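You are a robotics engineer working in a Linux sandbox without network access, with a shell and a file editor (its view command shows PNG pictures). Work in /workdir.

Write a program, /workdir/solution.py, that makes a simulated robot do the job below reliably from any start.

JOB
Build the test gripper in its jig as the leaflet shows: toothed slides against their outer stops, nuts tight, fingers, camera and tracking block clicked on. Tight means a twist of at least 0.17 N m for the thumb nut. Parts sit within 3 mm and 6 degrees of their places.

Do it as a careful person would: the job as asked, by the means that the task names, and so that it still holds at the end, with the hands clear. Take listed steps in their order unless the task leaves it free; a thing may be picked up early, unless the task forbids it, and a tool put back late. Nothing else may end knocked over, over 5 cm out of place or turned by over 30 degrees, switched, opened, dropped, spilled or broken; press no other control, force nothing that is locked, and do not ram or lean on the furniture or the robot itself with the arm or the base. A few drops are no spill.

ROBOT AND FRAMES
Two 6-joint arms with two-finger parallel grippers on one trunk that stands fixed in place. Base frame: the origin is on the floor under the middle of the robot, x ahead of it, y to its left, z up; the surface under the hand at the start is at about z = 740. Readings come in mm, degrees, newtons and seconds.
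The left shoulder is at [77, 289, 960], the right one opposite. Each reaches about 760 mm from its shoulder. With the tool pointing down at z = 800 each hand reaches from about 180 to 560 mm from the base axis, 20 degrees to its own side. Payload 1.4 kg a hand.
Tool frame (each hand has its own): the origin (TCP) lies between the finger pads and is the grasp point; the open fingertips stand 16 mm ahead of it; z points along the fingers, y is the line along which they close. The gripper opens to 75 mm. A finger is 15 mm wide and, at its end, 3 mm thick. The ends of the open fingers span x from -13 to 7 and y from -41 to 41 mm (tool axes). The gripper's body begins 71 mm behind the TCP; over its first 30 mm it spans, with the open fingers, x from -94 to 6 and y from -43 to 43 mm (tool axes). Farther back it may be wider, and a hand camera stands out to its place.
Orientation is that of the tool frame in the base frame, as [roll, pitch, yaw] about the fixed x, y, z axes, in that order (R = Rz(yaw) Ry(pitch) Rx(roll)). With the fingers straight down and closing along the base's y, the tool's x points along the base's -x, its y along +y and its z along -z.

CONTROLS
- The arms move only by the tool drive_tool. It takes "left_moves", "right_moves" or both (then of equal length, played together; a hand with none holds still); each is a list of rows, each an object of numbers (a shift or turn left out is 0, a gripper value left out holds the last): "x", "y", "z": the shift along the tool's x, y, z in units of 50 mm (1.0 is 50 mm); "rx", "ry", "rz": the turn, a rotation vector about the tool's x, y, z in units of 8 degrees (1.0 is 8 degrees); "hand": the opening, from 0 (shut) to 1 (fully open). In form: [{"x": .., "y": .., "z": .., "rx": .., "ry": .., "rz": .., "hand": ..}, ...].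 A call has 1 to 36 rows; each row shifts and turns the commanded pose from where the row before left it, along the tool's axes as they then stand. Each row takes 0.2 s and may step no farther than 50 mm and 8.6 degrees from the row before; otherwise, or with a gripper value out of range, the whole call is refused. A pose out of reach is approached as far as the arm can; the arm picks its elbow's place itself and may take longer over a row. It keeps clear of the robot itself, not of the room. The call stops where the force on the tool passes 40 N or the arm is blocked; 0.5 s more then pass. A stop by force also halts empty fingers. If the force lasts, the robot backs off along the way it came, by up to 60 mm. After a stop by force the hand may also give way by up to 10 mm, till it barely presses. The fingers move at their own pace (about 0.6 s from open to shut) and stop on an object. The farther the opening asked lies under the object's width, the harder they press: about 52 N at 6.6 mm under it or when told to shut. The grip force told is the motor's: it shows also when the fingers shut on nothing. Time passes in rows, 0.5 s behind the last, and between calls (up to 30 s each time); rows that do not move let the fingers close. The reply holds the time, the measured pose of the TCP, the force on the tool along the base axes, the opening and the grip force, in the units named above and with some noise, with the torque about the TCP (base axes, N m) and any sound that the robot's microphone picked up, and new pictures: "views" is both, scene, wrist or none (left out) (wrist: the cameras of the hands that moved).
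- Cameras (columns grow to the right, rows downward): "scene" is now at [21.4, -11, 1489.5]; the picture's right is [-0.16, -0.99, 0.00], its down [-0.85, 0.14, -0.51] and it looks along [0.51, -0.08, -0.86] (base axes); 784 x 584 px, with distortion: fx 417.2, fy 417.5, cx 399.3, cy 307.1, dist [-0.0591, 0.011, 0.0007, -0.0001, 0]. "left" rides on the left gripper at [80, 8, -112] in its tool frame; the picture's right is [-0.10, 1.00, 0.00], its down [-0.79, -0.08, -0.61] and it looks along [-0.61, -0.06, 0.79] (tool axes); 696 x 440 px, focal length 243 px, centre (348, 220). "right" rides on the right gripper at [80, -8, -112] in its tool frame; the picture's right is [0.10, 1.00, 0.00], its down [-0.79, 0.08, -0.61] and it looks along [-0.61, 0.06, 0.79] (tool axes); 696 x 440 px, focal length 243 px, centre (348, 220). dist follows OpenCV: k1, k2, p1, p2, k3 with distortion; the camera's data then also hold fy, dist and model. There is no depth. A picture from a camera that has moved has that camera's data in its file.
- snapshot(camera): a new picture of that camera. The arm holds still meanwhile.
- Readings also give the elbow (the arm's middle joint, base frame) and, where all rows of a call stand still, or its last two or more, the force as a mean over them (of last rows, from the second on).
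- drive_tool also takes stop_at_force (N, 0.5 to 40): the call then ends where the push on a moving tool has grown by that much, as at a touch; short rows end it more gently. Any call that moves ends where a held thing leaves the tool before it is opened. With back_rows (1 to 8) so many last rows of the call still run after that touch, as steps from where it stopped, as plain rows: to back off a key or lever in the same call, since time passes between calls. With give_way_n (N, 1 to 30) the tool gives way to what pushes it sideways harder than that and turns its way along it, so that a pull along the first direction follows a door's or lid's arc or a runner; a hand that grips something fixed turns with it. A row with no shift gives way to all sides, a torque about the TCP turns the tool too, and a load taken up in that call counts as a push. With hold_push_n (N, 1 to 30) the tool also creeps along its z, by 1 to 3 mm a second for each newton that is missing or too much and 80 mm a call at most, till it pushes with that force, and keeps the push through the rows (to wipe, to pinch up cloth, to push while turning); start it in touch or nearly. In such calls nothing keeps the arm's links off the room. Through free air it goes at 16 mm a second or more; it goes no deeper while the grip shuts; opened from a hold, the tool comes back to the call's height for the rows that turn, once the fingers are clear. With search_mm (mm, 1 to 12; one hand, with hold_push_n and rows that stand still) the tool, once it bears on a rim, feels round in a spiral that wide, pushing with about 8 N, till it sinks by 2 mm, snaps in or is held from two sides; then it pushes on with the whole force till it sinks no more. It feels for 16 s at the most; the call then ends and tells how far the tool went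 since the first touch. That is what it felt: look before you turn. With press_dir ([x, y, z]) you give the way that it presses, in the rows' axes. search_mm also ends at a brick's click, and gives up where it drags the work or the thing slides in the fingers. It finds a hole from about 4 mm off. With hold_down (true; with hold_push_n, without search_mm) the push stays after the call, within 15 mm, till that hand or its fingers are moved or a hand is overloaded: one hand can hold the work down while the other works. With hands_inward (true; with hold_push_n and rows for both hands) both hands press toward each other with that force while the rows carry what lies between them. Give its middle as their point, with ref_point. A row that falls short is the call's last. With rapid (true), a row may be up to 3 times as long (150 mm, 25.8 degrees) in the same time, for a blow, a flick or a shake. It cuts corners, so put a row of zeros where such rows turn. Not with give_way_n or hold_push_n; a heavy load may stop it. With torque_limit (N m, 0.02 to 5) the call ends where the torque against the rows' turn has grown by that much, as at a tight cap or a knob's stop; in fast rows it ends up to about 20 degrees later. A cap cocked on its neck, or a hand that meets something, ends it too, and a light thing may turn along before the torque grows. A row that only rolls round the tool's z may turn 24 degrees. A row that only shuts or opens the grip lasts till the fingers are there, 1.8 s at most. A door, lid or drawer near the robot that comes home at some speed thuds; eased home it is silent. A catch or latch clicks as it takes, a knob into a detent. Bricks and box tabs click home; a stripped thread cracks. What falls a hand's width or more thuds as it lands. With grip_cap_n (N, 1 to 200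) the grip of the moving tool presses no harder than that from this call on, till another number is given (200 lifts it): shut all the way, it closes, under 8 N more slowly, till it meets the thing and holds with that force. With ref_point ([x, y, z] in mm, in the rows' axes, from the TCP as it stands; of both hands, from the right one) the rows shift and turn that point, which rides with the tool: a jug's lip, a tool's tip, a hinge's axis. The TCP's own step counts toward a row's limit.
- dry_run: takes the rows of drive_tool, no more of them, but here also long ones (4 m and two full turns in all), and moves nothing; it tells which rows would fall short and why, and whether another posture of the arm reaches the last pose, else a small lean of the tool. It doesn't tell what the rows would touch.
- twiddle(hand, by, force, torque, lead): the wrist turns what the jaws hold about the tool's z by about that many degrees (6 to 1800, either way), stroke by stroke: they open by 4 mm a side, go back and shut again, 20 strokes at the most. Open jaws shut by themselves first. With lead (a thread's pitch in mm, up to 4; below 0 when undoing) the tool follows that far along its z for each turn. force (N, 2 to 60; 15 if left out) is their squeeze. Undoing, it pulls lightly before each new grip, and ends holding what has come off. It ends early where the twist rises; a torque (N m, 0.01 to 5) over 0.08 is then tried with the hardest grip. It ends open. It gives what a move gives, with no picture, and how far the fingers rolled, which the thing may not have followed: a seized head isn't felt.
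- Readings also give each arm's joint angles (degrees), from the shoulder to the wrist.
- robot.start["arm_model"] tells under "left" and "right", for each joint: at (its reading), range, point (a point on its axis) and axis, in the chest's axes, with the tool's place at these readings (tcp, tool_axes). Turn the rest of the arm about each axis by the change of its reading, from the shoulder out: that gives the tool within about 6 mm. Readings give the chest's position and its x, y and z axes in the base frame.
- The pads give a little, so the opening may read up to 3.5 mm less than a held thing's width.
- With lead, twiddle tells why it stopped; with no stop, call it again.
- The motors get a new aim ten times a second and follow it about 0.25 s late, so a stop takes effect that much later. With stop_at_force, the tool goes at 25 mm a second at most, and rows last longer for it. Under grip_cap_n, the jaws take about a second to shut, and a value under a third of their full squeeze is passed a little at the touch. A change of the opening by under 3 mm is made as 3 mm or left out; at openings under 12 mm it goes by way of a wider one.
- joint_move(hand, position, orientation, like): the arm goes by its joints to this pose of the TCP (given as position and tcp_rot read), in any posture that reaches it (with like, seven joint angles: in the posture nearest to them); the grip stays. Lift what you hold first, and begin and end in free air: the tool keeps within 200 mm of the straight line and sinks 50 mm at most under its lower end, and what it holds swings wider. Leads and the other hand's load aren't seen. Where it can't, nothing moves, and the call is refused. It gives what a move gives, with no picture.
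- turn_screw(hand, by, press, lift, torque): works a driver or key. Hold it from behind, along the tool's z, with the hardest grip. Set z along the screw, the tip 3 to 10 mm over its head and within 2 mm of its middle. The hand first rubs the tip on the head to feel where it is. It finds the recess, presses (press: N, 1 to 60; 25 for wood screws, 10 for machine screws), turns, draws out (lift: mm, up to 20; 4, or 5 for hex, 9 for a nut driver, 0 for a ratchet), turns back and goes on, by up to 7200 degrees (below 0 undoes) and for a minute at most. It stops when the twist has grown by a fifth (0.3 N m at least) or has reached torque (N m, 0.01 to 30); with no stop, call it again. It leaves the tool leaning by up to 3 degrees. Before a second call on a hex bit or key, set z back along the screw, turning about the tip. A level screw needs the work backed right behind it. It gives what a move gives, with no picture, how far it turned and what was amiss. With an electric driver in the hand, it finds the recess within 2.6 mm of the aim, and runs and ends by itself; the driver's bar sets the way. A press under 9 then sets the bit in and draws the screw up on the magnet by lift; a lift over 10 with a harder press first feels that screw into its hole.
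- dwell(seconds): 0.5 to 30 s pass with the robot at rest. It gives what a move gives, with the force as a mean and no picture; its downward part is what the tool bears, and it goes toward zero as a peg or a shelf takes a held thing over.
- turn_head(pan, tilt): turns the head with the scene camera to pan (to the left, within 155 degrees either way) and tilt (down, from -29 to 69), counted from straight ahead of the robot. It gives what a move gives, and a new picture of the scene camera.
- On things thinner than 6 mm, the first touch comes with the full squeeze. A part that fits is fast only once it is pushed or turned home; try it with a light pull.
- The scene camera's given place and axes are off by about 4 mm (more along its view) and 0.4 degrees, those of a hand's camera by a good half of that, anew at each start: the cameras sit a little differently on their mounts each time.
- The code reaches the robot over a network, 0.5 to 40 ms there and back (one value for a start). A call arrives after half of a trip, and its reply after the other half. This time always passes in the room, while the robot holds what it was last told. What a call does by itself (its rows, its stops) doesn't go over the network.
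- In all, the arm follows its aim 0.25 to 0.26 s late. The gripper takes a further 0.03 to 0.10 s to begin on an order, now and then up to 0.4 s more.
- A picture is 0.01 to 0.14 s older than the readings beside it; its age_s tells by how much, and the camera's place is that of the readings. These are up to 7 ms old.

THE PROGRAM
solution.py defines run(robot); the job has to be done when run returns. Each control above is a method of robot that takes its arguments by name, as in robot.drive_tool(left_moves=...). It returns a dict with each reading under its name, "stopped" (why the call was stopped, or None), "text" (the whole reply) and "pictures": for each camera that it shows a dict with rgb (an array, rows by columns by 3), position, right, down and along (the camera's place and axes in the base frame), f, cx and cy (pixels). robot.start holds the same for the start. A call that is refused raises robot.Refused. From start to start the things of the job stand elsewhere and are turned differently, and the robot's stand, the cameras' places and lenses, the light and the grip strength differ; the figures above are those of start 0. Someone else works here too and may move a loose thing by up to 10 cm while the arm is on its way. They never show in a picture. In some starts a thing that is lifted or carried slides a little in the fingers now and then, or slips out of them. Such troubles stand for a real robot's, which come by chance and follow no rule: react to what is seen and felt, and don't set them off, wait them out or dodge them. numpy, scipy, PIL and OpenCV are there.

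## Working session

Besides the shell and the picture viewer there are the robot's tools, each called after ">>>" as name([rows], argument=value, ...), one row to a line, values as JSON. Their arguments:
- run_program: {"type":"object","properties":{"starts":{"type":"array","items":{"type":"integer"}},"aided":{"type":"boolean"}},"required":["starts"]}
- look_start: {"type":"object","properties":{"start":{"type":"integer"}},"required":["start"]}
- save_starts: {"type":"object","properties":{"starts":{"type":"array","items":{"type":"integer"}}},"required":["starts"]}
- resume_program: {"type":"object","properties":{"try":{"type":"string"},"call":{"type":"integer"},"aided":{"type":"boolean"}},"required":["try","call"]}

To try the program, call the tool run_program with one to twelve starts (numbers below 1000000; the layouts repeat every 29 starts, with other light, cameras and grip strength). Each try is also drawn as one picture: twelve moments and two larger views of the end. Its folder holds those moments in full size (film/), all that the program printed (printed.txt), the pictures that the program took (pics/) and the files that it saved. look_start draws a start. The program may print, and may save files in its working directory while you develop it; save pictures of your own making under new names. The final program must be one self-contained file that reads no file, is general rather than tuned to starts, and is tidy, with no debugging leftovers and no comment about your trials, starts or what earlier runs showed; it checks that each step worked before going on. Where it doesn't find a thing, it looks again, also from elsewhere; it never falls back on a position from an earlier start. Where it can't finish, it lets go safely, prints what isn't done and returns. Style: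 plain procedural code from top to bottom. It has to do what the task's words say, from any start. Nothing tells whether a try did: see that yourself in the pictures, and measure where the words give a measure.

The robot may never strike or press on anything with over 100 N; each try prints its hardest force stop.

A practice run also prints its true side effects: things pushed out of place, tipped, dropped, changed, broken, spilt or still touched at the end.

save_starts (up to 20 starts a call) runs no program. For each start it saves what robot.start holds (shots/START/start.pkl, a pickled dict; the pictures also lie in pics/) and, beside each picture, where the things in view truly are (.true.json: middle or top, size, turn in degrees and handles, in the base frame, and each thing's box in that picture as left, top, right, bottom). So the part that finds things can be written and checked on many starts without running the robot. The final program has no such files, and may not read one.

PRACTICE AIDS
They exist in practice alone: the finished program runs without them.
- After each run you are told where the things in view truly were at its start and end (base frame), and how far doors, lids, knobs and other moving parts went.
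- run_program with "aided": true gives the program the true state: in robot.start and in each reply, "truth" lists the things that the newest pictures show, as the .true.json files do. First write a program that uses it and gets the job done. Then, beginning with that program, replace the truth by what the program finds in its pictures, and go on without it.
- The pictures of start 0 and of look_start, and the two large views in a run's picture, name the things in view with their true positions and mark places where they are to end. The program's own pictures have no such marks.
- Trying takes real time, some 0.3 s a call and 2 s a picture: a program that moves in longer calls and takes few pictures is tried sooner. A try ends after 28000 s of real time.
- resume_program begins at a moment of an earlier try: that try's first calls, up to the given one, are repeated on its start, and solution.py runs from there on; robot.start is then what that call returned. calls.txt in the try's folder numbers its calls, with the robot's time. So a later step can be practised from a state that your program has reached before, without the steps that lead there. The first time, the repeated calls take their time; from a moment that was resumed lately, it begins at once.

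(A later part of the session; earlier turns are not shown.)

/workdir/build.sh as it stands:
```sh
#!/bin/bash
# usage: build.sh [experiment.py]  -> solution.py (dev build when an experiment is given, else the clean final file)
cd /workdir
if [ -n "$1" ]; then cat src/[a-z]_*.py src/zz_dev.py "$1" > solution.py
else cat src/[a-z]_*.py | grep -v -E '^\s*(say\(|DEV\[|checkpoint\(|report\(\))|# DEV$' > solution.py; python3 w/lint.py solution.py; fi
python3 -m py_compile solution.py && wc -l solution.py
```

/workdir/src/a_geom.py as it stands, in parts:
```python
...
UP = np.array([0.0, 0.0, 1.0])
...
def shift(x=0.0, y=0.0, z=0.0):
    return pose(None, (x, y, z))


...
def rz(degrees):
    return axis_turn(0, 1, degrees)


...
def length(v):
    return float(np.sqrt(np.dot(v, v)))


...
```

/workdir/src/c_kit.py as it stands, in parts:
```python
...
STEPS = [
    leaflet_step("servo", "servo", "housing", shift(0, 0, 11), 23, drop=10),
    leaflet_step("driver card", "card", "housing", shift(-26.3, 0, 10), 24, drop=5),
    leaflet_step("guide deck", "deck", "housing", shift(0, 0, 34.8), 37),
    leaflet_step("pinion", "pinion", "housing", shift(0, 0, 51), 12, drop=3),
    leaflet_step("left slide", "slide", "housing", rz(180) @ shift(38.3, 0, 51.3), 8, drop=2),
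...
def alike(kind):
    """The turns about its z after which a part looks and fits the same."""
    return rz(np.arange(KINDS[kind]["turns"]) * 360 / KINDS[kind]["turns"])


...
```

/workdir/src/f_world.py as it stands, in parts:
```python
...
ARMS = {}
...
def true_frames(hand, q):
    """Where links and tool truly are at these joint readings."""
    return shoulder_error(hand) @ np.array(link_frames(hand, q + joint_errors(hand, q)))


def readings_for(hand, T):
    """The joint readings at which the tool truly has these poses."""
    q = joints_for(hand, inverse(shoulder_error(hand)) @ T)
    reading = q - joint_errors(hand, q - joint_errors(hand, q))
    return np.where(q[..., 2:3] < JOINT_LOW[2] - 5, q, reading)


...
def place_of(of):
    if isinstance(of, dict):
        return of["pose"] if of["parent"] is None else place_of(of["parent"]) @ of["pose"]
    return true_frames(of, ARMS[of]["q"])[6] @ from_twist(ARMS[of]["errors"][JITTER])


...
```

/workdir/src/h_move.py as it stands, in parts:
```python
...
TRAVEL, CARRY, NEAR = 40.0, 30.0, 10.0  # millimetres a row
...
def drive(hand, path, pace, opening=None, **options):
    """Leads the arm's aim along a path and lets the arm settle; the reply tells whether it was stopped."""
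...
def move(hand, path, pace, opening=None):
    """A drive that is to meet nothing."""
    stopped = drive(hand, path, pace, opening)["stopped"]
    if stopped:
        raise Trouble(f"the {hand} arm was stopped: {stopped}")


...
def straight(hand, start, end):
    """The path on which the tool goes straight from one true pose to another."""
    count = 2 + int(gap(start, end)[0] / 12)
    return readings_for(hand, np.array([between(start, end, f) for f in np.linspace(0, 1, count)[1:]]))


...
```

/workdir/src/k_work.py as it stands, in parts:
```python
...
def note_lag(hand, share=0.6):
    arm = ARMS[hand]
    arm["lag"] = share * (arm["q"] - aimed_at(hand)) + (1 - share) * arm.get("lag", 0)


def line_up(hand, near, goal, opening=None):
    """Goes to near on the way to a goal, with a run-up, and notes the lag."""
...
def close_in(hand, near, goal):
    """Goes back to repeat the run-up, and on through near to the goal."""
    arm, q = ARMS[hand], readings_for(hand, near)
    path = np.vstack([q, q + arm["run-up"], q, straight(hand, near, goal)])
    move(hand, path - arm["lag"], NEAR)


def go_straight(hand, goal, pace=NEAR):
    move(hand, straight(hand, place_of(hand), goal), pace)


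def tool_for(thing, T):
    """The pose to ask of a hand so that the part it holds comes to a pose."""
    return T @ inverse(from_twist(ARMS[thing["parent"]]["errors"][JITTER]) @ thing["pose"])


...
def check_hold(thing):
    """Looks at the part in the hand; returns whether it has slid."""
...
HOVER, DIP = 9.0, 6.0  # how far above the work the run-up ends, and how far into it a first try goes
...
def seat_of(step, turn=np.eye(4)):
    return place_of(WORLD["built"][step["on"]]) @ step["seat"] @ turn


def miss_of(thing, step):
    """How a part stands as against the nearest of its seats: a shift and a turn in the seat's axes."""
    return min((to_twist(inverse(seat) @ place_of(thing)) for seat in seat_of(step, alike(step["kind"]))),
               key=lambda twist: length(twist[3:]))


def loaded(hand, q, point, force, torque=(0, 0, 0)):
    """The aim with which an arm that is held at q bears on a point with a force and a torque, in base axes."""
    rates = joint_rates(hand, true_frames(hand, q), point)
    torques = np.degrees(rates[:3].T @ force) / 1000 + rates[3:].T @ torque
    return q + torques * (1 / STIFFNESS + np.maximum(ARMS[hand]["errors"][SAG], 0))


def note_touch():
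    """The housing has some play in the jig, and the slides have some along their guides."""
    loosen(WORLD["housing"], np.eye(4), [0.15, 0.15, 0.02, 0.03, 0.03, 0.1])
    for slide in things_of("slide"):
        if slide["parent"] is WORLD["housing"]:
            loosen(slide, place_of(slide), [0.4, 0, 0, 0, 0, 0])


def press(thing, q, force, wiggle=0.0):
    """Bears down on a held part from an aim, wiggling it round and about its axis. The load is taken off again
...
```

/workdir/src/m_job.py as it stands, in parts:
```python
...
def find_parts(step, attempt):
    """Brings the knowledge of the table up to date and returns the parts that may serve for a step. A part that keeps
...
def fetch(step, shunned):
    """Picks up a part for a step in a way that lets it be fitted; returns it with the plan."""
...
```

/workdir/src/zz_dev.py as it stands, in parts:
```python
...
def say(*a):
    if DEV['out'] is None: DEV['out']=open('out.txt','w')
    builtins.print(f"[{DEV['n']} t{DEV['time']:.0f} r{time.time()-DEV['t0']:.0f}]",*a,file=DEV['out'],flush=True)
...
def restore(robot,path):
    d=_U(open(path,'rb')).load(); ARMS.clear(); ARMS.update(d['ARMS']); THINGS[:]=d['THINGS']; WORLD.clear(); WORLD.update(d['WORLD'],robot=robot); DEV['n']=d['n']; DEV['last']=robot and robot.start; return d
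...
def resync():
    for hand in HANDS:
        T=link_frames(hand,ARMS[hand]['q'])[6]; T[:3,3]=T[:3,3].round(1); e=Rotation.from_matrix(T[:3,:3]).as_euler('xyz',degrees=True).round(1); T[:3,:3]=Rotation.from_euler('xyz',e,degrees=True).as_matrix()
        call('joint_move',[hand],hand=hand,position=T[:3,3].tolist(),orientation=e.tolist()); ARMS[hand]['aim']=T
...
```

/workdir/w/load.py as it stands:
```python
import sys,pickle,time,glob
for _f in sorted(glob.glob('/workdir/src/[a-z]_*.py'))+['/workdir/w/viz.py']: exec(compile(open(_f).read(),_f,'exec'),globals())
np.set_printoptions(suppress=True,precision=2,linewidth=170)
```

```bash
cd /workdir; for d in runs/05[358]_start*; do for s in 13 14; do n=$(awk "/CHECKPOINT s$s /,/CHECKPOINT s$((s+1)) /" $d/out.txt | grep -c '  dip'); [ $n -ge 5 ] && { echo "== $d s$s $n"; awk "/CHECKPOINT s$s /,/CHECKPOINT s$((s+1)) /" $d/out.txt | grep -E 'plan|dip|nudged|in hand|pushed|seated' | sed -E 's/ t[0-9]+ r[0-9]+\]/]/; s/ +/ /g' | cut -c1-150 | awk '/dip/{d=$0; next} /nudged/{print d " | " $0; d=""; next} {if(d)print d; d=""; print}' | cut -c1-175| head -19; }; done; done
```

```text
== runs/053_start41 s14 7
[940] seated? True [ 72.78 -86.13 -103.56 -0.2 -0.92 -23.11]
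[940] right fingertip plan left SLANT cost 20.1 w 14 32 None grip [ 0. 0. 10.] tcp [ 4.15 9.33 19.69] lean 40 q [ 31. 65. 61. 14. 81. -19.]
[952] in hand True [ 0.51 0.46 -1.44 2.82 -1.17 -24.08] [0.25 1.74 0.62 1.36 0.94 0.99]
[959] right fingertip plan left seat cost 45.2 w 14 32 32 grip [ 0. 0. 10.] tcp [-0. 9.39 15.92] lean 50 q [ 51. 53. 65. 25. 128. 33.]
[967] in hand True [-0. -0.27 -0.64 -0.14 -0.07 -0.03] [0.31 1.52 0.44 1.1 0.99 1.03]
[978] dip [-0.84 -1.88 16.94 -0.95 0.49 0.38] | [980] nudged [-1.12 -2.5 16.81 -1.3 0.36 0.53]
[986] dip [-0.41 -1.97 16.9 -0.8 0.48 0.39] | [988] nudged [-0.66 -2.9 16.86 -1.34 0.23 0.55]
[994] dip [-2.28 -1.04 16.93 -0.78 0.69 0.18] | [996] nudged [-1.99 -2.61 16.95 -1.46 0.63 0.73]
[1004] dip [-1.58 -3.34 16.81 -0.91 0.62 0.19] | [1006] nudged [-1.49 -4.57 16.83 -1.42 0.33 0.47]
[1010] dip [ 0.65 -2.54 16.91 -0.73 0.51 0.12] | [1012] nudged [ 0.48 -3.25 16.92 -1.32 0.32 0.51]
[1020] dip [-1.58 -2.54 16.91 -1.35 0.02 0.53] | [1022] nudged [-1.58 -2.54 16.92 -1.61 0.3 0.7 ]
[1026] dip [-0.33 0.91 15.71 -1.16 0.37 0.44] | [1028] nudged [ 0.29 3.89 1.28 0.38 -0.57 0.27]
[1030] pushed 0 [-0.56 1.61 0.97 0.01 -0.32 0.09] [0.1 0.4 1.9]
[1033] seated? True [-0.65 1.06 0.47 -0.64 0.28 -0.34]
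== runs/055_start45 s14 7
[803] seated? True [-137.75 -139.99 -106.06 -0.01 -0.23 72. ]
[803] right fingertip plan right seat cost 41.2 w 22 40 40 grip [ 0. 0. 10.] tcp [ 8.3 -0. 21.37] lean 30 q [ 14. 39. 78. 53. 64. -75.]
[815] in hand True [0.9 0.03 1.25 0.15 0.39 0.07] [0.48 0.32 0.32 0.84 0.87 1.01]
[826] dip [-0.16 1.11 16.31 0.45 0.3 -0.21] | [828] nudged [ 0.22 0.8 15.18 0.09 0.13 -0.4 ]
[834] dip [ 0.44 1.12 15.96 0.26 0.34 -0.07] | [836] nudged [ 1.09 0.95 15.27 0.32 0.34 -0.07]
[846] dip [ 0.33 1.49 15.79 0.39 0.05 -0.01] | [848] nudged [ 1.31 0.64 15.18 0.54 0.24 -0.45]
[856] dip [-2.49 1.5 16.6 0.27 0.17 -0.08] | [858] nudged [-2.71 1.04 16.64 0.56 0.46 -0.45]
[866] dip [ 0.06 0.32 16.14 0.28 0.03 -0.4 ] | [868] nudged [ 1.05 0.4 15.38 0.69 -0.2 -0.48]
[874] dip [-1.07 1.93 16.62 0.23 0.22 -0.04] | [876] nudged [-1.4 2.01 16.84 0.58 0.5 -0.36]
[880] dip [ 2.3 0.9 15.45 0.2 0.2 -0.14] | [882] nudged [ 3.22 -0.4 3.1 -0.49 -0.5 0.01]
[884] pushed 0 [ 2.34 0.89 1.69 0.44 -0.32 -0.16] [-2.8 -1.1 0.3]
[886] pushed 6 [ 2.02 0.67 0.98 0.21 -0.01 -0.5 ] [-0.3 -0.4 2. ]
[889] seated? True [ 1.72 -0.08 0.39 0.45 0.26 -0.93]
== runs/058_start53 s13 13
[738] seated? True [-155.91 -21.88 -102.44 -0.42 0.45 29.06]
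[738] left fingertip plan right seat cost 45.3 w 14 32 32 grip [ 0. 0. 10.] tcp [-0. 10.15 19.76] lean 40 q [ 46. 47. 69. 32. 117. 43.]
[748] in hand True [ 0.14 6.19 -0.46 5.24 -0.05 -0.38] [0.23 1.16 0.38 1.21 0.96 0.98]
[757] dip [ 0.64 -2.91 18.94 -0.77 -0.27 -0.48] | [759] nudged [ 1.07 -2.69 18.58 -1.4 0.05 -0.71]
[767] dip [-0.55 -2.31 18.89 -0.65 -0.03 -0.45] | [769] nudged [ 0.06 -1.51 18.5 -1.36 0.24 -0.2 ]
[773] dip [ 1.29 -1.51 18.64 -1.07 -0.33 -0.32] | [775] nudged [ 1.6 -1.66 18.42 -1.63 -0.08 -0.4 ]
[781] dip [ 1.12 -4.02 18.69 -1.1 -0.15 -0.28] | [783] nudged [ 1.7 -3.38 18.28 -1.3 -0.18 -0.36]
[789] dip [ 1.64 -2.86 18.74 -1.28 0.12 -0.45] | [791] nudged [ 2.21 -2.29 18.23 -1.24 -0.09 -0.42]
[797] dip [-1.82 -2.15 18.82 -0.82 0.06 -0.42] | [799] nudged [-1.32 -1.37 18.34 -1.22 0.2 -0.33]
[803] dip [ 0.49 0.49 18.82 -0.86 -0.23 -0.44] | [805] nudged [ 0.92 0.75 18.27 -1.39 0.03 -0.31]
[811] dip [ 1. -3.99 18.35 -0.51 -0.26 -0.11] | [813] nudged [ 1.32 -4.34 18.29 -1.04 0.07 -0.23]
[817] dip [ 1.46 -1.7 18.72 -0.95 -0.11 -0.34] | [819] nudged [ 1.81 -0.99 18.32 -1.53 0.1 -0.54]
[825] dip [-0.76 -4.56 18.54 -1.43 -0.2 -0.58] | [827] nudged [-0.12 -3.47 18.2 -1.65 0.15 -0.45]
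[835] dip [-0.97 -0.79 18.61 -0.84 -0.03 -0.27] | [837] nudged [-0.57 -1.24 18.49 -1.52 0.17 -0.44]
[845] dip [ 1.6 -4.67 18.58 -1.36 -0.02 -0.45] | [847] nudged [ 2.12 -4.06 18.29 -1.4 0.05 -0.66]
[862] seated? None [-203.73 -170.59 -102.71 -0.87 -0.37 -52. ]
[862] left fingertip plan left seat cost 39.6 w 14 32 32 grip [ 0. 0. 10.] tcp [ 0. -5.17 19.82] lean 20 q [ 31. 44. 70. 47. 101. 30.]
[870] in hand True [ 0. 0.7 0.27 0.28 -0.02 -0.02] [0.26 0.71 0.61 0.89 0.94 0.99]
[881] dip [ 0.16 0.53 10.23 0.14 0.05 0.2 ]
== runs/058_start53 s14 9
[888] seated? True [-143.39 -173. -103.71 -0.6 -0.44 -51.18]
[888] right fingertip plan right seat cost 47.6 w 22 40 40 grip [ 0. 0. 10.] tcp [-11.69 0. 17.85] lean 50 q [ 24. 43. 80. 30. 46. -50.]
[898] in hand True [-1.1 0.06 -0.13 -0.01 -0.04 -0.01] [0.48 0.31 0.27 0.79 0.95 1.05]
[905] dip [ 1.71 -0.91 15.91 -0.36 -0.58 0. ] | [907] nudged [ 1.99 -0.58 15.27 -0.26 -0.87 -0.27]
[911] dip [ 1.54 -0.45 14.69 -0.17 -0.43 0.11] | [913] nudged [ 1.5 -0.38 14.26 -0.48 -0.69 -0.13]
[919] dip [ 0.16 -0.43 15.38 -0.17 -0.59 -0.03] | [921] nudged [ 0.41 -0.16 14.4 -0.72 -0.66 -0.03]
[927] dip [ 2.47 -0.74 15.9 -0.43 -0.3 -0.02] | [929] nudged [ 2.95 -0.68 15.48 -0.36 -0.91 -0.19]
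[935] dip [ 1.48 0.04 14.43 -0.59 -0.12 -0.19] | [937] nudged [ 1.36 0.95 13.19 -0.19 -0.39 0.06]
[943] dip [ 1.56 -2.64 16.34 -0.77 -0.65 0.09] | [945] nudged [ 1.89 -2.63 16.4 -0.37 -1.08 -0.26]
[949] dip [-0.82 -1.93 16.6 -0.68 -0.34 0.13] | [951] nudged [-0.71 -1.63 16.54 -0.65 -1.03 -0.02]
[955] dip [ 4.49 -1.28 16.23 -0.57 -0.56 0.1 ] | [957] nudged [ 4.96 -1.45 16.3 -0.61 -0.86 -0.25]
[961] dip [ 0.57 -1.37 15.87 -0.63 -0.63 0.01] | [963] nudged [-1.71 1.27 3.1 0.06 0.83 -0.1 ]
[965] pushed 0 [-0.27 -0.32 1.51 -0.52 0.49 -0.12] [0. 0.5 0.7]
[967] pushed 6 [ 1.63 0.8 0.28 -0.09 -0.46 0.01] [ 0.1 -0.5 2. ]
[970] seated? True [ 2.09 0.49 0.53 0.22 -1.38 -0.1 ]
== runs/058_start58 s13 15
[743] seated? True [-106.1 200.68 -102.77 0.1 0.47 46.37]
[743] left fingertip plan right seat cost 51.3 w 22 40 40 grip [ 0. 0. 10.] tcp [11.69 -0. 17.85] lean 50 q [ 17. 51. 65. 42. 41. -63.]
[753] in hand True [ 0.36 0.01 -0.53 -0.03 0.05 -0.02] [0.59 0.31 0.26 0.78 0.94 1.05]
[764] dip [-1.62 0.34 13.83 0.26 0.54 0.25] | [766] nudged [-2.02 0.2 14.07 0.28 1.19 0.12]
[770] dip [-1.4 0.71 14.46 0.17 0.58 -0.07] | [772] nudged [-1.93 -0.41 14.25 -0.04 0.74 0.21]
[780] dip [ 1.35 0.86 15.68 0.14 0.25 0.09] | [782] nudged [ 0.47 0.97 15.91 0.24 0.89 -0.11]
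[790] dip [-1.75 0.35 13.97 0.09 0.3 0.06] | [792] nudged [-1.89 0.31 13.96 0.16 0.67 -0.31]
[798] dip [-1.73 0.32 14.36 0.48 0.66 0.27] | [800] nudged [-1.59 0.18 14.14 0.51 0.72 0.31]
[804] dip [-1.15 2.41 15.56 0.06 0.93 -0.17] | [806] nudged [-0.89 2.43 15.71 0.69 0.79 0.13]
[814] dip [ 2.42 0.43 15.85 0.11 0.38 0.17] | [816] nudged [ 1.76 0.74 15.69 -0.05 1. -0.23]
[824] dip [-4.18 1.07 15.7 -0.07 0.51 0.27] | [826] nudged [-3.66 1.14 15.59 0.5 0.37 -0.06]
[830] dip [ 0.13 -0.79 15.77 0.34 0.57 0.05] | [832] nudged [-1. -0.3 15.03 0.22 0.62 0.12]
[836] dip [-1.95 1.26 15.54 0.19 0.17 0. ] | [838] nudged [-2.63 1.45 15.75 -0.15 0.49 -0.26]
[842] dip [ 0.81 1.89 15.53 0.09 0.12 -0.21] | [844] nudged [-0.15 0.4 14.22 -0.22 0.48 0.05]
[852] dip [-2.04 -0.78 15.27 0.26 0.24 0.01] | [854] nudged [-0.84 0.21 14.25 0.07 0.05 -0.02]
[868] seated? None [ -52.48 -123.69 -103.94 -0.44 -0.82 -35.38]
[868] left fingertip plan right seat cost 51.0 w 22 40 40 grip [ 0. 0. 10.] tcp [-11.69 0. 17.85] lean 50 q [ 17. 50. 66. 40. 41. -62.]
[879] in hand True [-0.93 -0.03 0.36 0.12 -0.32 0.04] [0.94 0.27 0.28 0.8 0.97 1.05]
[886] dip [-0.2 -1.08 14.9 -0.05 -0.3 0.03] | [888] nudged [-0.06 0.03 14.11 -0.02 -0.47 -0.02]
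```

```bash
cd /workdir; python3 w/v.py 58_58 tip 28 764 766 790 792 && echo ok
```

```text
ok
```

View /workdir/w/a.png

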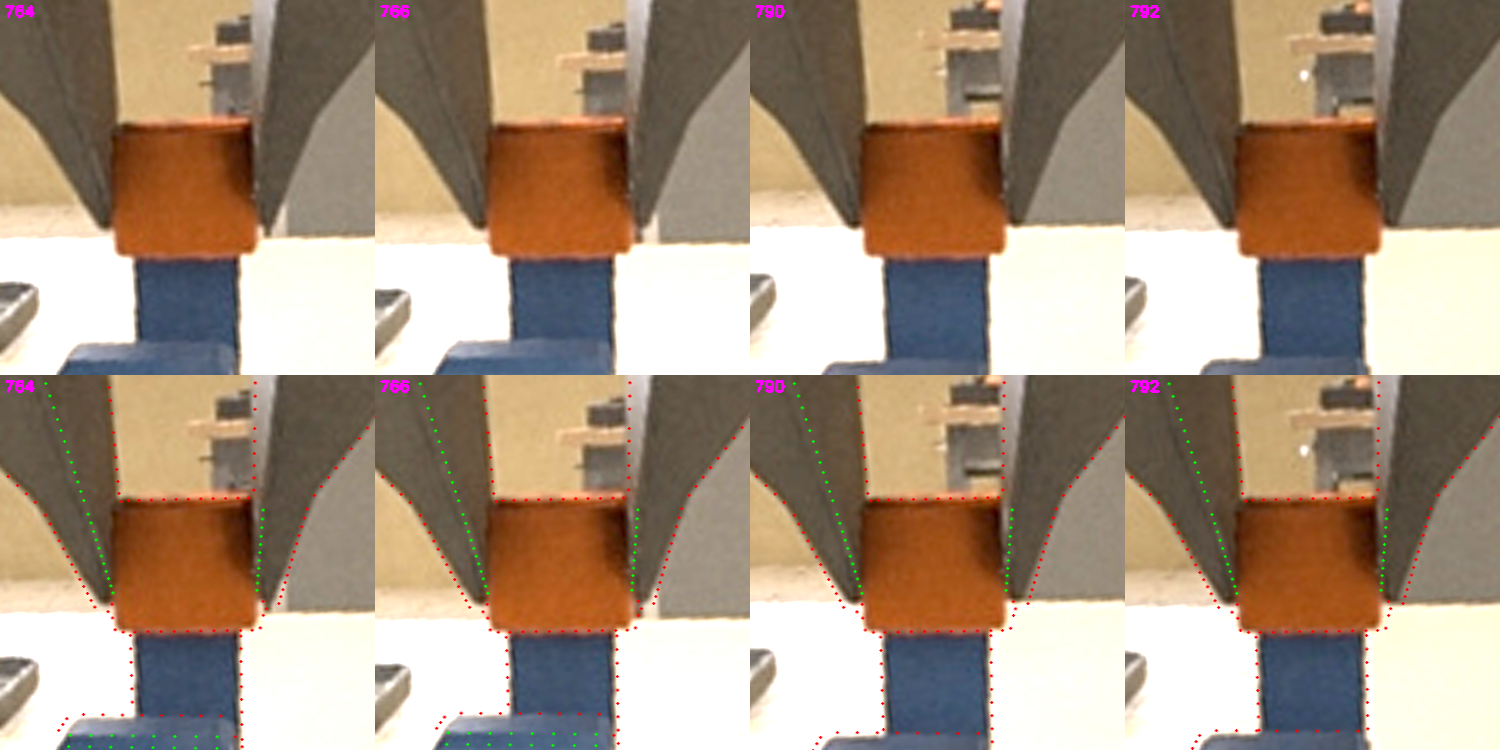

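```bash
cd /workdir; cat rs; cat > x/tipx.py <<'E'
def sway(thing,q,force,wiggle,yaw=0):
    hand,P=thing['parent'],place_of(thing); point=P[:3,3]
    sways=wiggle*rz(np.arange(0,720,90))[:,:3,0]
    T=true_frames(hand,q)[6]; base=readings_for(hand,T)
    path=[]
    for i,s in enumerate(sways):
        dq=readings_for(hand,shift(*point)@rz(yaw*(1,0,-1,0,-1,0,1,0)[i])@shift(*-point)@T)-base
        path.append(loaded(hand,q+dq,point,s-force*UP))
    steady=loaded(hand,q,point,-force*UP)
    drive(hand,[steady]+path+[steady,q],CARRY); note_touch()
def run(robot):
  try:
    restore(robot,CK); resync()
    step=STEPS[SI]; find_parts(step,0); thing,plan=fetch(step,[])
    hand,turn=thing['parent'],alike('tip')[plan['seat']]
    near=tool_for(thing,shift(z=step['entry']+HOVER+3)@seat_of(step,turn)); line_up(hand,near,shift(z=-10)@near); check_hold(thing)
    rng=np.random.default_rng(1); variants=[(8,3,0),(4,4,0),(4,1.5,4),(12,1.5,0)]; k=0
    for trial in range(44):
        peck=rng.uniform(-2,2,2)*[1,0.6]
        at=lambda h: tool_for(thing,shift(*peck,h)@seat_of(step,turn))
        for allowed in (1.3,2.0,3.0):
            close_in(hand,at(16+HOVER),at(20)); note_lag(hand); check_hold(thing)
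            if length((place_of(thing)-shift(*peck)@seat_of(step))[:2,3])<allowed: break
        path=straight(hand,place_of(hand),at(10))-ARMS[hand]['lag']
        move(hand,path,NEAR); note_touch(); check_hold(thing); out=[miss_of(thing,step)[:3].round(1)]
        if out[-1][2]>13:
            press(thing,path[-1],5,1.5); check_hold(thing); out.append(miss_of(thing,step)[:3].round(1))
            if out[-1][2]>13:
                for j in range(2):
                    v=variants[k%4]; k+=1
                    sway(thing,path[-1],*v); check_hold(thing); out+= [v,miss_of(thing,step)[:3].round(1)]
                    if out[-1][2]<13: break
                k+=(k%8==0)
        say('TRIAL',*out)
        go_straight(hand,at(16+HOVER))
  except Exception: say(traceback.format_exc())
E
(echo "CK='/workdir/runs/058_start58/ck_s13.pkl'; SI=13"; cat x/tipx.py) > x/t.py; ./build.sh x/t.py; grep -a 'CHECKPOINT s13' runs/058_start58/out.txt
```

```text
#!/bin/bash
# rs RUNDIR step : dev build that resumes from a checkpoint
cd /workdir; (echo "CK='/workdir/runs/$1/ck_s$2.pkl'; FIRST=$2"; cat x/res.py) > x/_r.py; ./build.sh x/_r.py; grep "CHECKPOINT s$2 " runs/$1/out.txt
2919 solution.py
[741 t1366 r1460] CHECKPOINT s13 call 741
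```

>>> resume_program(try="058_start58", call=741)

```text
start 58: the program ran to its end; ended at 1954 s after 395 calls; force stops 0; side effects: gr tip0 is still touched; gr camera does not stay where it was left; gr motor does not stay where it was left; gr pinion does not stay where it was left; gr deck does not stay where it was left; gr finger0 does not stay where it was left; picture: runs/059_start58/film.png
truly, at the start (base frame, mm): servo motor middle [341.0, -209.0, 766.0], turned 135.0 degrees; driver card middle [615.0, -264.0, 762.0], turned -90.0 degrees; guide deck middle [688.0, 214.0, 752.0], turned -138.0 degrees; brass pinion middle [502.0, 133.0, 749.0], turned -148.0 degrees; toothed slide middle [422.0, -191.0, 753.0], turned 32.0 degrees; toothed slide middle [359.0, -365.0, 753.0], turned -116.0 degrees; slotted cover middle [396.0, 163.0, 748.0], turned 18.0 degrees; rubber fingertip middle [346.0, -150.0, 749.0], turned -43.0 degrees; rubber fingertip middle [670.0, -91.0, 749.0], turned -125.0 degrees; thumb nut middle [460.0, -68.0, 748.0], turned -145.0 degrees; gripper finger middle [545.0, -303.0, 748.0], turned -102.0 degrees; thumb nut middle [387.0, -92.0, 748.0], turned 98.0 degrees; gripper finger middle [538.0, -441.0, 748.0], turned 98.0 degrees; wrist camera middle [475.0, -410.0, 752.0], turned 175.0 degrees; tracking block middle [491.0, 211.0, 752.0], turned 39.0 degrees; gripper housing middle [545.0, -70.0, 779.0], turned -90.0 degrees
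truly, at the end (base frame, mm): servo motor middle [543.0, -81.0, 782.0], turned -90.0 degrees; guide deck middle [542.0, -71.0, 792.0], turned -90.0 degrees; brass pinion middle [541.0, -72.0, 806.0], turned 175.0 degrees; toothed slide middle [550.0, -56.0, 811.0], turned 90.0 degrees; toothed slide middle [534.0, -88.0, 809.0], turned -90.0 degrees; slotted cover middle [541.0, -72.0, 813.0], turned -90.0 degrees; rubber fingertip middle [541.0, -45.0, 861.0], turned 92.0 degrees; rubber fingertip middle [670.0, -91.0, 749.0], turned -125.0 degrees; thumb nut middle [579.0, -72.0, 820.0], turned 167.0 degrees; gripper finger middle [540.0, -108.0, 837.0], turned -91.0 degrees; thumb nut middle [503.0, -72.0, 815.0], turned -146.0 degrees; gripper finger middle [541.0, -38.0, 839.0], turned 91.0 degrees; wrist camera middle [542.0, -141.0, 793.0], turned -90.0 degrees; tracking block middle [542.0, -1.0, 793.0], turned -90.0 degrees; gripper housing middle [543.0, -71.0, 785.0], turned -90.0 degrees; gripper leaflet middle [880.0, -62.0, 873.0], turned -87.0 degrees
```

```bash
cd /workdir; grep -a 'TRIAL\|Error\|Trouble\|plan' runs/059_start58/out.txt | sed -E 's/^\[([0-9]+) [^]]*\] TRIAL/\1/; s/ +/ /g' | cut -c1-170
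```

```text
[745 t1371 r819] left fingertip plan right seat cost 51.3 w 22 40 40 grip [ 0. 0. 10.] tcp [11.69 -0. 17.85] lean 50 q [ 17. 51. 65. 42. 41. -63.]
770 [-2.6 0.8 15. ] [-3.1 -0.4 14.3] (8, 3, 0) [-1.5 -0.7 3.9]
783 [-4.4 2. 20.7] [-6. -1. 17.4] (4, 4, 0) [-2. -1.8 3.6]
794 [-2.6 1.7 17.2] [ 0.3 -1.7 7.4]
805 [-1.4 3. 16.7] [ 1.7 -1.6 3.7]
812 [-1. 3.6 17. ] [ 5.7 -5.7 -5.8]
821 [-0.6 1.9 17.7] [ 2. -1.6 9.1]
828 [-1.7 -0.2 13.8] [ 0.1 -4.6 -1.1]
833 [-0.7 -0.5 13. ]
840 [-0.6 -0.3 13.3] [ 0.4 -5.3 1.5]
847 [-1.1 0.4 17.5] [ 2.5 -3.9 -1.7]
858 [-0.1 3.8 18.8] [-1.5 2.7 18.9] (4, 1.5, 4) [-2.6 2.9 18.8] (12, 1.5, 0) [-3. 2.7 18.5]
865 [-2.2 2.5 18.7] [ 1.9 -2.1 9.1]
876 [-1.8 5.3 18.9] [-2.8 1.3 18.1] (8, 3, 0) [ 4.9 -2.9 -16. ]
883 [-0.5 1.8 18.6] [ 3.1 -5.1 -4.1]
890 [-2.1 -0.2 14.4] [ 0.7 -4. 0.9]
897 [ 0. -0.7 11.6]
904 [-1.7 2.4 18.6] [-0.9 -4.7 -1.8]
915 [-1.7 4.1 19.5] [ 2.9 -2.5 -2.5]
922 [-1.1 -0.8 12.8]
929 [-0.3 1.8 18.9] [ 4.5 -4.7 -7.6]
938 [-2.1 3. 19.1] [ 5.5 -6. -9.9]
947 [ 0.2 2.7 18.5] [ 5.8 -4.8 -8.5]
958 [-0.5 4.6 19.4] [-2. 2.7 19.4] (4, 4, 0) [-3. 3.3 19.3] (4, 1.5, 4) [-3.4 3.5 19.1]
967 [-1.1 1.6 18.8] [ 4. -4.2 -6. ]
974 [-1.6 -1. 13.7] [ 1.6 -4.6 -1.3]
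981 [-1.6 2.5 18.1] [ 3.6 -5.7 -9.1]
990 [-3.5 0.1 15.2] [ 2.6 -4.3 -2.3]
995 [ 0.9 -2. 10.6]
1008 [-2.9 4.9 19.2] [-3.1 2.7 19. ] (12, 1.5, 0) [-4.4 2. 19. ] (8, 3, 0) [-2.4 3.5 18.8]
1023 [-1. 3.5 19.3] [-2.5 3.3 19.2] (4, 4, 0) [-1.9 4.5 19.6] (4, 1.5, 4) [-3.4 4.9 19.3]
1028 [ 1.1 -0.8 11. ]
1037 [-2. 0.8 14. ] [ 4. -3. -5.]
1044 [ 0.3 -0.3 12.4]
1049 [-1. -0.9 12.2]
1058 [-3.3 3.2 18.4] [ 3.7 -1.2 -2.5]
1063 [ 0.7 -2.6 9.9]
1072 [-1.7 4.1 18.2] [ 4.7 -4.3 -7.8]
1077 [ 0.8 -0.6 11.6]
1086 [-2.7 1.2 18.1] [ 0.2 -4.6 -3.9]
1093 [-3.5 6.2 19. ] [ 3.9 -3.4 -5.5]
1102 [-2.3 2.7 19.1] [ 4.5 -4.3 -5.5]
1111 [-1.2 3.3 17.9] [ 7.9 -8. -9.7]
1124 [ 1.4 1.8 15.8] [ 0.2 2.7 15.7] (12, 1.5, 0) [ 1.1 0.3 18.1] (8, 3, 0) [ 5.6 -1.2 1.7]
1135 [-0. 0.9 14.7] [ 4.5 -0.9 2.5]
```

```bash
cd /workdir; for d in runs/05[03578]_start*; do awk -v d=$d '/CHECKPOINT/{c=$5} /pushed (8|10) /{print d, c, $0}' $d/out.txt; done | sed -E 's/ t[0-9]+ r[0-9]+\]/]/; s/ +/ /g; s/runs\///' | cut -c1-120 | head -20; cat src/e_arm.py | sed -n 1,40p
```

```text
058_start55 s13 [773] pushed 8 [-1.44 -1.2 0.02 -0.54 0.44 0.06] [ 3.8 -0.8 0.7]
# ---------------------------------------------------------------------------
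# The arms: kinematics and shapes
# ---------------------------------------------------------------------------

HANDS = ("left", "right")
SIDE = {"left": -1, "right": 1}
OTHER = {"left": "right", "right": "left"}
DOWN = ry(180)
WIDE_OPEN = 75.0
JOINT_LOW = np.array([-60.0, -40, 24, -88, 2, -118])
JOINT_HIGH = np.array([120.0, 118, 150, 88, 178, 118])
STIFFNESS = np.radians([80.0, 80, 80, 10, 10, 10])  # N m per degree
SLACK = np.array([0.25, 0.72, 0.7, 0.8, 0.4, 0.45])  # degrees by which friction lets a joint trail its aim
WRIST_TO_TOOL = shift(44, 0, 166.3)
LINK_WEIGHTS = [(1, 14.4, (0, 0, 132)), (2, 9.6, (-54, 0, 121)), (3, 4.6, (0, 0, 55)), (4, 3.9, (0, 0, 35)),
                (5, 6.9, (3, 0, 75))]
CAMERA_MOUNT = {"left": from_twist([80, 8, -112, -28.46, -31.34, 91.77]),
                "right": from_twist([80, -8, -112, -30.58, -27.69, 81.1])}


def jaw_pieces(side, opening, spare=0.0):
    """A gripper finger's end, middle and root, from sections: z, least and most x, inner and outer y."""
    sections = [(16 + spare, -5.6 - spare, 5.9 + spare, 0, 2.4 + spare), (3, -17.8, 6.5, 0.5, 4.8), (-9.8, -28.1, 6.5, 1, 6.6),
                (-36, -50.2, 6.5, 2.1, 17.5), (-49, -94, 6.5, 2.7, 23), (-62, -94, 6.5, 2.7, 24)]
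    rings = [[(x, side * (y + opening / 2), z) for x in (x0, x1) for y in (y0, y1)] for z, x0, x1, y0, y1 in sections]
    return [piece for a, b in ((0, 3), (2, 4), (3, 6)) for piece in convex(sum(rings[a:b], []))]


JAWS = {side: shape(jaw_pieces(side, 0, 0.8)) for side in (-1, 1)}
OPEN_JAWS = shape(jaw_pieces(-1, WIDE_OPEN)[:2] + jaw_pieces(1, WIDE_OPEN)[:2])
OPEN_JAWS["edges"] = OPEN_JAWS["edges"][(np.abs(OPEN_JAWS["edges"][:, 5]) > 0.1) | (OPEN_JAWS["edges"][:, 2] > 15)]
PALM = shape(box(-94, 10, -44, 44, -92, -62) + box(-94, -72, -25, 25, -108, -88) + rod(-44, 0, 60, -200, -88))
CAMERA_CASE = shape(box(-20, 80, -18, 18, -138, -116) + moved(shift(80, 0, -112) @ ry(-37.7), box(-13, 13, -23, 23, -25, 1)))
UPPER_ARM = shape(box(-40, 40, -50, 50, -40, 300))
FOREARM = shape(box(-95, -25, -38, 38, -25, 280))
WRIST = shape(box(-62, 40, -42, 42, -35, 110))
TRUNK = np.array([165.0, 400.0, 1000.0])  # how far the room that the robot keeps round its body reaches


def shoulder(hand):
```

```bash
cd /workdir; cat src/i_look.py
```

```text
# ---------------------------------------------------------------------------
# Looking: choosing where a hand camera goes, and keeping the list of things up to date
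# ---------------------------------------------------------------------------

SIGHT_TURNS = np.array([rz(azimuth) @ ry(90 + slope) @ rz(roll) for azimuth in range(0, 360, 15)
                        for slope in (12, 24, 38, 52, 66, 80) for roll in range(0, 360, 20)])


def snapshot(camera):
    return dict(make_view(call("snapshot", camera=camera)["pictures"][camera]), camera=camera)


def play_of(thing):
    """The covariance by which a thing may have slid since it was last seen. Between the jaws it sinks and swings."""
    if not is_held(thing) or "play" in thing:
        return doubt_about(thing, np.eye(4), thing.get("play", np.zeros(6)))
    sinking = np.r_[place_of(thing["parent"])[2, :3] * [3, 0, 3], 0, 0, 0]
    A = adjoint(inverse(thing["pose"]) @ shift(z=6))
    return A @ (variance([1, 0.3, 1, 0.5, 6, 0.5]) + np.outer(sinking, sinking)) @ A.T


def measure(view, thing):
    """Takes in where a picture shows a thing. Returns True if it is there, False if not, None if it can't be told."""
    fit, play = fit_located(view, thing["shape"], located(thing)), play_of(thing)
    enough = enough_of(thing["kind"])

    def is_good(fit):
        return fit and fit["met"] > enough and fit["surprise"] < 35

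    thing["met"] = fit["met"] if fit else 0.0
    if not fit:
        return None
    slid = fit_located(view, thing["shape"], located(thing), play) if play.any() else None
    if (is_good(slid) and slid["met"] > fit["met"] + 0.05 + 0.014 * length(slid["twist"])
            and likelihood(slid, play) > likelihood(slid) + 2):
        say('   SLID',thing['kind'],slid['twist'],round(fit['met'],2),round(slid['met'],2))
        WORLD["cov"][thing["slot"], thing["slot"]] += play
        fit, thing["met"] = slid, slid["met"]
    if is_good(fit):
        take_in(fit)
        return True
    fill, shown = colour_fill(view, thing["kind"], place_of(thing))
    return False if shown > 0.5 and (fit["met"] < enough - 0.12 or fill < 0.25) else None


def look(camera):
    """A new picture, in which the known things are measured. Loose parts that are plainly gone are forgotten.
    A false fit spoils those that follow it, so where some fail, they are made again in another order."""
    view = snapshot(camera)
    back = inverse(camera_located(view)[0])
    ahead = []
    for thing in THINGS:
        seen = apply(back, middle_of(thing))
        thing.update(seen=None, range=length(seen))
        near = camera == "scene" or thing["range"] < 250 + 2 * thing["shape"]["reach"]
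        if near and seen[2] > 0 and thing["kind"] not in ("table", "leaflet"):
            ahead.append(thing)
    before, passes = belief(), []
    for order in (lambda thing: (thing["kind"] != "housing", -thing["shape"]["reach"]),
                  lambda thing: (not is_loose(thing), thing["range"])):
        believe(*before)
        results = [(thing, measure(view, thing)) for thing in sorted(ahead, key=order)]
        passes.append((sum(thing["met"] for thing in ahead), results, belief()))
        if camera == "scene" or all(seen or not thing["met"] for thing, seen in results):
            break
    _, results, best = max(passes, key=lambda outcome: outcome[0])
    DEV['ms']=[f"{t['kind'][:4]}{'' if r else '?' if r is None else '!'}{t['met']*100:.0f}" for t,r in results if t['met'] and (camera!='scene' or not r)]+[str([round(p[0],2) for p in passes])]*(len(passes)>1)
    believe(*best)
    for thing, seen in results:
        thing["seen"] = seen
        if seen is False:
            lose(thing)
    return view


def go_and_look(hand, target, cost, distances=(130, 165, 200, 240, 290)):
    """Looks at a point from the free viewpoint of least cost(sight directions, distances, joint readings)."""
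    mount = CAMERA_MOUNT[hand] @ from_twist(ARMS[hand]["errors"][MOUNT])
    eyes = np.vstack([shift(*target) @ SIGHT_TURNS @ shift(z=-distance) for distance in distances])
    eyes, tools = np.vstack([eyes, eyes]), np.vstack([eyes @ rx(-aside) @ inverse(mount) for aside in (14, 27)])
    q = joints_for(hand, tools) - ARMS[hand]["errors"][ZERO]
    usable = np.flatnonzero(joint_room(q) > 6)
    usable = usable[apply(tools[usable], HAND_CORNERS)[..., 2].min(1) > TABLE + 35]
    usable = usable[trunk_room(hand, q[usable]) > 5]
    around, tries = surroundings(hand), 0
    sight_lines = eyes[:, None, :3, 3] + np.linspace(0, 0.75, 6)[:, None] * (target - eyes[:, None, :3, 3])
    for body, T in around[1][bool(held_by(OTHER[hand])):]:
        usable = usable[least_distances(body, T, apply(tools[usable], HAND_CORNERS)) > 40]
        usable = usable[least_distances(body, T, sight_lines[usable]) > 5]
    eyes, tools, q = eyes[usable], tools[usable], q[usable]
    costs = cost(eyes[:, :3, 2], np.linalg.norm(eyes[:, :3, 3] - target, axis=1), q)
    for i in np.argsort(costs + 0.05 * np.abs(q - ARMS[hand]["q"]).max(1))[:600]:
        reading = readings_for(hand, tools[i])
        short_of_it = np.array([[0, 0, length(eyes[i][:3, 3] - target) - 30]])
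        if (joint_room(reading) > 3 and room_at(hand, reading, around, None, 25.0) > 20
                and not hidden(short_of_it, seen_from(eyes[i], thing_shapes() + around[1]), 4.0)[0]):
            path, tries = free_path(hand, reading, None), tries + 1
            if path:
                move(hand, path, TRAVEL)
                return look(hand)
            if tries > 5:
                break
    raise Trouble(f"the {hand} camera found no place to look from")


def sight_cost(azimuth, slope, distance=150):
    """Prefers to look along an azimuth, sloping down so far, from about a distance."""
    way = (rz(azimuth) @ ry(slope))[:3, 0]
    return lambda sights, distances, q: angle_between(sights, way) + 0.2 * np.abs(distances - distance)


def hand_for(point):
    return "left" if point[1] > 0 else "right"


def bearing(hand, point):
    return heading(point - shoulder(hand))


def find_workplace():
    """Finds the table, the leaflet, the jig with the housing, and the rack in the head camera's picture."""
    view = snapshot("scene")
    THINGS.clear()

    def settle(thing):
        fit = fit_located(view, thing["shape"], located(thing))
        if not fit or fit["met"] < 0.22:
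            raise Trouble(f"the {thing['kind']} was not found")
        thing["pose"] = thing["pose"] @ from_twist(fit["twist"] * [1, 1, 0, 0, 0, 1])

    settle(add_thing("table", shift(630, 0, TABLE), [25, 60, 0.01, 0.01, 0.01, 0.7]))
    settle(find_fixture(view, "leaflet", 130))
    jig = find_fixture(view, "jig", 30)
    WORLD["housing"] = add_thing("housing", np.eye(4), [0.5, 0.5, 0.1, 0.1, 0.1, 0.5], jig)
    WORLD["built"] = dict(housing=WORLD["housing"])
    for thing in (WORLD["housing"], jig):
        if not measure(view, thing):
            raise Trouble(f"the {thing['kind']} was not found")
    rack = find_fixture(view, "rack", 30)
    if not measure(view, rack):
        settle(rack)
    note_clutter(view)


def measure_mount(view):
    """Takes in where a hand camera sits, from the open jaws in its picture."""
    T, rates = relative(camera_located(view), located(view["camera"]))
    fit = fit_edges(view, OPEN_JAWS, T, rates @ WORLD["cov"] @ rates.T, [])
    if not fit or fit["met"] < 0.5:
        return False
    take_in(dict(fit, rates=rates, floor=variance([0.2, 0.2, 0.4, 0.3, 0.3, 0.3])))
    return True


def calibrate(hand):
    """Learns an arm's reading errors by looking at the housing from postures that differ widely."""
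    target, postures, mounted = middle_of(WORLD["housing"]), [], measure_mount(snapshot(hand))

    def cost(sights, distances, q):
        novelty = np.min([np.linalg.norm(q - other, axis=1) for other in postures], 0) if postures else 0
        return angle_between(sights, -UP) * (0.2 if postures else 1) - novelty + 3 * np.maximum(20 - joint_room(q), 0)

    for attempt in range(12):
        view = go_and_look(hand, target, cost, (170, 210) if postures else (260 + 10 * attempt,))
        mounted = mounted or measure_mount(view)
        if WORLD["housing"]["seen"]:
            postures.append(ARMS[hand]["q"])
        if len(postures) == 6 and mounted:
            return park(hand)
    raise Trouble(f"the {hand} camera does not see the housing where it should be")


def note_clutter(view):
    """Keeps the arms off whatever stands on the table and is not known."""
    patches, WORLD["clutter"] = strays(view), []
    for patch in patches:
        feet = np.vstack([on_level(view, patch["pixels"], TABLE + z)[:, :2] for z in (8, 0.3 * np.sqrt(patch["area"]))])
        corners = cv2.boxPoints(cv2.minAreaRect(feet.astype(np.float32))).astype(float)
        height = min(75.0, 20 + 1.2 * np.sqrt(patch["area"]))
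        body = shape(prism(corners[ConvexHull(corners).vertices] - patch["place"][:2], 0, height))
        WORLD["clutter"].append((body, shift(*patch["place"][:2], TABLE)))
    return patches


def identify(view, places):
    """Recognises the patches that a hand camera sees whole and from near, close to one of the places."""
    eye = camera_located(view)[0][:3, 3]
    covered = cv2.dilate((colours(view) == HIDDEN).astype(np.uint8), np.ones((3, 3), np.uint8))
    tried = []
    while True:
        patch = next((patch for patch in strays(view) if patch["area"] > 200 and length(patch["place"] - eye) < 300
                      and any(length(patch["place"] - place) < 45 for place in places)
                      and all(length(patch["place"] - place) > 3 for place in tried)
                      and in_picture(view, patch["pixels"], 2).all()
                      and covered[patch["pixels"][:, 1], patch["pixels"][:, 0]].mean() < 0.02), None)
        if patch is None:
            return
        tried.append(patch["place"])
        thing = recognise(view, patch)
        if thing and not measure(view, thing):
            forget(thing)


def examine(place, attempt, slope=62):
    """Looks at a place from above, from another side with each attempt."""
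    hand = hand_for(place)
    park(OTHER[hand])
    return go_and_look(hand, place, sight_cost(bearing(hand, place) + (0, 60, -60)[attempt % 3], slope, 190))


def take_stock(patience=2):
    """Compares the head camera's picture with what is known, and has so many close looks at each thing that is not."""
    for hand in HANDS:
        park(hand)
    scene = look("scene")
    WORLD["picture"] = scene["rgb"]
    while True:
        places = [patch["place"] for patch in note_clutter(scene)]
        WORLD["examined"] = [old for old in WORLD["examined"] if any(length(old - place) < 20 for place in places)]
        looks = [(sum(length(place - old) < 20 for old in WORLD["examined"]), place) for place in places]
        looks = [(count, place) for count, place in looks if count < patience]
        if not looks:
            return
        count, place = min(looks, key=lambda pair: (hand_for(pair[1]), pair[0], pair[1][1]))
        WORLD["examined"].append(place)
        with contextlib.suppress(Trouble):
            identify(examine(place, count), places)


def find_fallen(kind, attempt):
    """Seeks a part that may lie anyhow on the work or on another thing: two views choose its pose, a third tests it."""
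    for hand in HANDS:
        park(hand)
    for place in changed_places(look("scene"), kind)[:3]:
        fits = [dict(place=T, score=0) for T in shift(*place) @ tumbled_poses(kind)]
        for side, spread in enumerate(([6, 6, 6, 9, 9, 9], [3, 3, 3, 5, 5, 5])):
            view = examine(place, attempt + side, 48)
            pairs = [(old["score"], fit_guess(view, kind, old["place"], spread)) for old in fits]
            fits = [dict(fit, score=score + fit["merit"] + colour_fill(view, kind, fit["place"])[0] / 2
                         - tone_error(view, kind, fit["pose"])) for score, fit in pairs if fit]
            fits = [fit for fit in sorted(fits, key=lambda fit: -fit["score"]) if has_room(kind, fit["place"])][:20]
            say('  fallen',place,[(round(f['met'],2),round(f['score'],2),f['place'][:3,2].round(1)) for f in fits[:4]])
        if fits:
            thing = add_part(fits[0], [3, 3, 3, 5, 5, 5])
            if measure(view, thing):
                examine(middle_of(thing), attempt + 2, 48)
                say('  FOUND fallen?',thing['seen'],middle_of(thing),thing['met'],place_of(thing)[2,:3])
                if thing["seen"] and has_room(kind, place_of(thing), thing):
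                    return
            forget(thing)


def find_card():
    """The card stands in the rack, where the head camera can't tell it from its holder."""
    card = add_thing("card", place_of(things_of("rack")[0]) @ CARD_IN_RACK, [1.5, 1.5, 1, 4, 5, 2])
    place, hand = middle_of(card), hand_for(middle_of(card))
    park(OTHER[hand])
    for turn in (-40, 40, 0):
        go_and_look(hand, place, sight_cost(turn, 45))
        if card["seen"] is not None:
            return
    forget(card)


def find_bore(pinion):
    """The teeth leave three ways open in which the pinion's square bore may lie; a look into it tells which."""
    for attempt in range(3):
        place, up = middle_of(pinion), place_of(pinion)[:3, 2]
        hand = hand_for(place)
        park(OTHER[hand])
        view = go_and_look(hand, place, lambda sights, distances, q: (
            np.abs(wrap(angle_between(sights, up), 180)) + 0.2 * np.abs(distances - 130 - 35 * attempt)))
        T = inverse(camera_located(view)[0]) @ place_of(pinion)
        x, y = np.meshgrid(*[np.linspace(-6, 6, 61)] * 2)
        face = lifted(np.c_[x.ravel(), y.ravel()], 18.5 if T[:3, 2] @ T[:3, 3] < 0 else 0.5)
        light = sample(view["smooth"], project(view, apply(T, face))).mean(-1).reshape(x.shape)
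        along_y, along_x = np.gradient(np.log(light + 15))
        slopes = (along_x + 1j * along_y)[np.hypot(x, y) < 5.3]
        squareness = np.average(np.exp(4j * np.angle(slopes)), weights=np.abs(slopes) ** 1.5 + 1e-9)
        say('  bore',pinion['seen'],abs(squareness),np.degrees(np.angle(squareness)) / 4)
        if pinion["seen"] and abs(squareness) > 0.3:
            pinion["pose"] = pinion["pose"] @ rz(30 * round(np.degrees(np.angle(squareness)) / 120))
            return
```

```bash
cd /workdir; cp -r src old/src_ctx12; ./build.sh >/dev/null; awk 'length>120{print NR": "$0}' solution.py; grep -n 'X_AXIS\|Z_AXIS\|class Trouble' -A1 src/*.py | head -20; sed -n 1,32p src/a_geom.py
```

```text
141:     return np.degrees(np.arccos(np.clip(np.einsum("aij,bij->ab", first[:, :3, :3], second[:, :3, :3]) / 2 - 0.5, -1, 1)))
248:             rows.append(edge_rows(spread(a, b), unit(b - a), normals[i], normals[j], 0, CREASE if bend > 25 else SMOOTH))
514:     return [(point + rise * UP, axis, width, cost + rise / 2) for point, axis, width, cost in grips for rise in (0, 2, 4)]
517: # A kind: its shape, colours (the main one first), how many turns about z look alike, the spots that tell its faces apart, and its grips.
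529:                  grips=flat_grips([(0, 0, 31)], 8, 30) + flat_grips([(-2, 0, 35), (0, 0, 35), (2, 0, 35)], None, 30, cost=6)),
543:                 grips=round_grips(11.5, 25, 12) + round_grips(7.5, 25, 4, 12) + flat_grips([(0, 0, 8)], None, None, 16)),
550:                    + flat_grips([(-9, -3, 44), (-9, 3, 44)], 8.1, cost=4) + flat_grips([(0, -3, 8.5), (0, 3, 8.5)], 18.2, cost=4)
854:     sections = [(16 + spare, -5.6 - spare, 5.9 + spare, 0, 2.4 + spare), (3, -17.8, 6.5, 0.5, 4.8), (-9.8, -28.1, 6.5, 1, 6.6),
864: CAMERA_CASE = shape(box(-20, 80, -18, 18, -138, -116) + moved(shift(80, 0, -112) @ ry(-37.7), box(-13, 13, -23, 23, -25, 1)))
1008:     return pose(Rotation.from_euler("xyz", reply[hand + "_tcp_rot"], degrees=True).as_matrix(), reply[hand + "_position"])
1390:     window = cv2.warpAffine(cv2.blur(worth, (round(1 / zoom),) * 2), np.c_[zoom * np.eye(2), half + slack - zoom * pixel],
1657:             path = [raised(hand, start, first)] * (first > 0) + middle + [raised(hand, goal, last)] * (last > 0) + [goal]
2073:             places += [(shift(*spot, TABLE) @ rz(yaw) @ rest, LIFT) for rest in steady_poses(kind) for yaw in range(0, 360, 30)]
2075:         costs = np.array([np.concatenate([stance_costs(hand, kind, *place) for hand in HANDS]) for place in places], np.float32)
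2086:                 openings[place, hold] = stance_opening(hand, kind, i, *places[place], around, narrow and bool(goals[place]))
2096:                             to=places[end][0], seat=end - 1 if goals[end] else None, cost=cost + REGRASP_COST * len(chain))
2107:             ends = [shift(*spot, TABLE) @ rz(yaw) @ T for T in tipped_poses(kind, rest, tilt) for yaw in range(0, 360, 30)]
2145:                       for azimuth in (0, 15, -15, 30, -30, 45, -45) for roll in (0, 30, -30, 60, -60, 85, -85, 105, -105)])
2408:     path = straight(hand, place_of(hand), tool_for(thing, shift(z=height - 1) @ seat_of(step, turn))) - ARMS[hand]["lag"]
2427:         if all(clearance(jaw_shapes(tool, width), around, 1.0) > 0.7 for width in (ARMS[thing["parent"]]["opening"], opening)):
2650:     fits = [fit_guess(view, kind, shift(z=z) @ seat, [2.5, 2.5, 2.5, 4, 4, 5]) for z in np.arange(0, step["entry"] + 5, 4)]
2672:         for thing in [thing for thing in THINGS if surplus(thing["kind"]) > 0 or attempt == 3 and thing["kind"] != "card"]:
src/c_kit.py:8:X_AXIS, Y_AXIS, Z_AXIS = np.eye(3)
src/c_kit.py-9-UNDERSIDE = rx(180)
--
src/f_world.py:20:class Trouble(Exception):
src/f_world.py-21-    """Something did not go as planned."""
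"""Builds the test gripper in its jig with two arms, following the leaflet.

The parts are known by their dimensions. They are found by colour in the head camera's picture and measured by
fitting their edges to the hand cameras' pictures. One Kalman filter keeps their places and the arms' reading errors.
Each part is picked, regrasped on the table where need be, lined up over its seat by sight and pushed home by feel.
"""

import contextlib
import itertools

import cv2
import numpy as np
from scipy.spatial import ConvexHull
from scipy.spatial.transform import Rotation

# ---------------------------------------------------------------------------
# Poses: 4 x 4 matrices, millimetres and degrees
# ---------------------------------------------------------------------------

UP = np.array([0.0, 0.0, 1.0])


def pose(R=None, p=(0, 0, 0)):
    T = np.eye(4)
    if R is not None:
        T[:3, :3] = R
    T[:3, 3] = p
    return T


def shift(x=0.0, y=0.0, z=0.0):
    return pose(None, (x, y, z))
```

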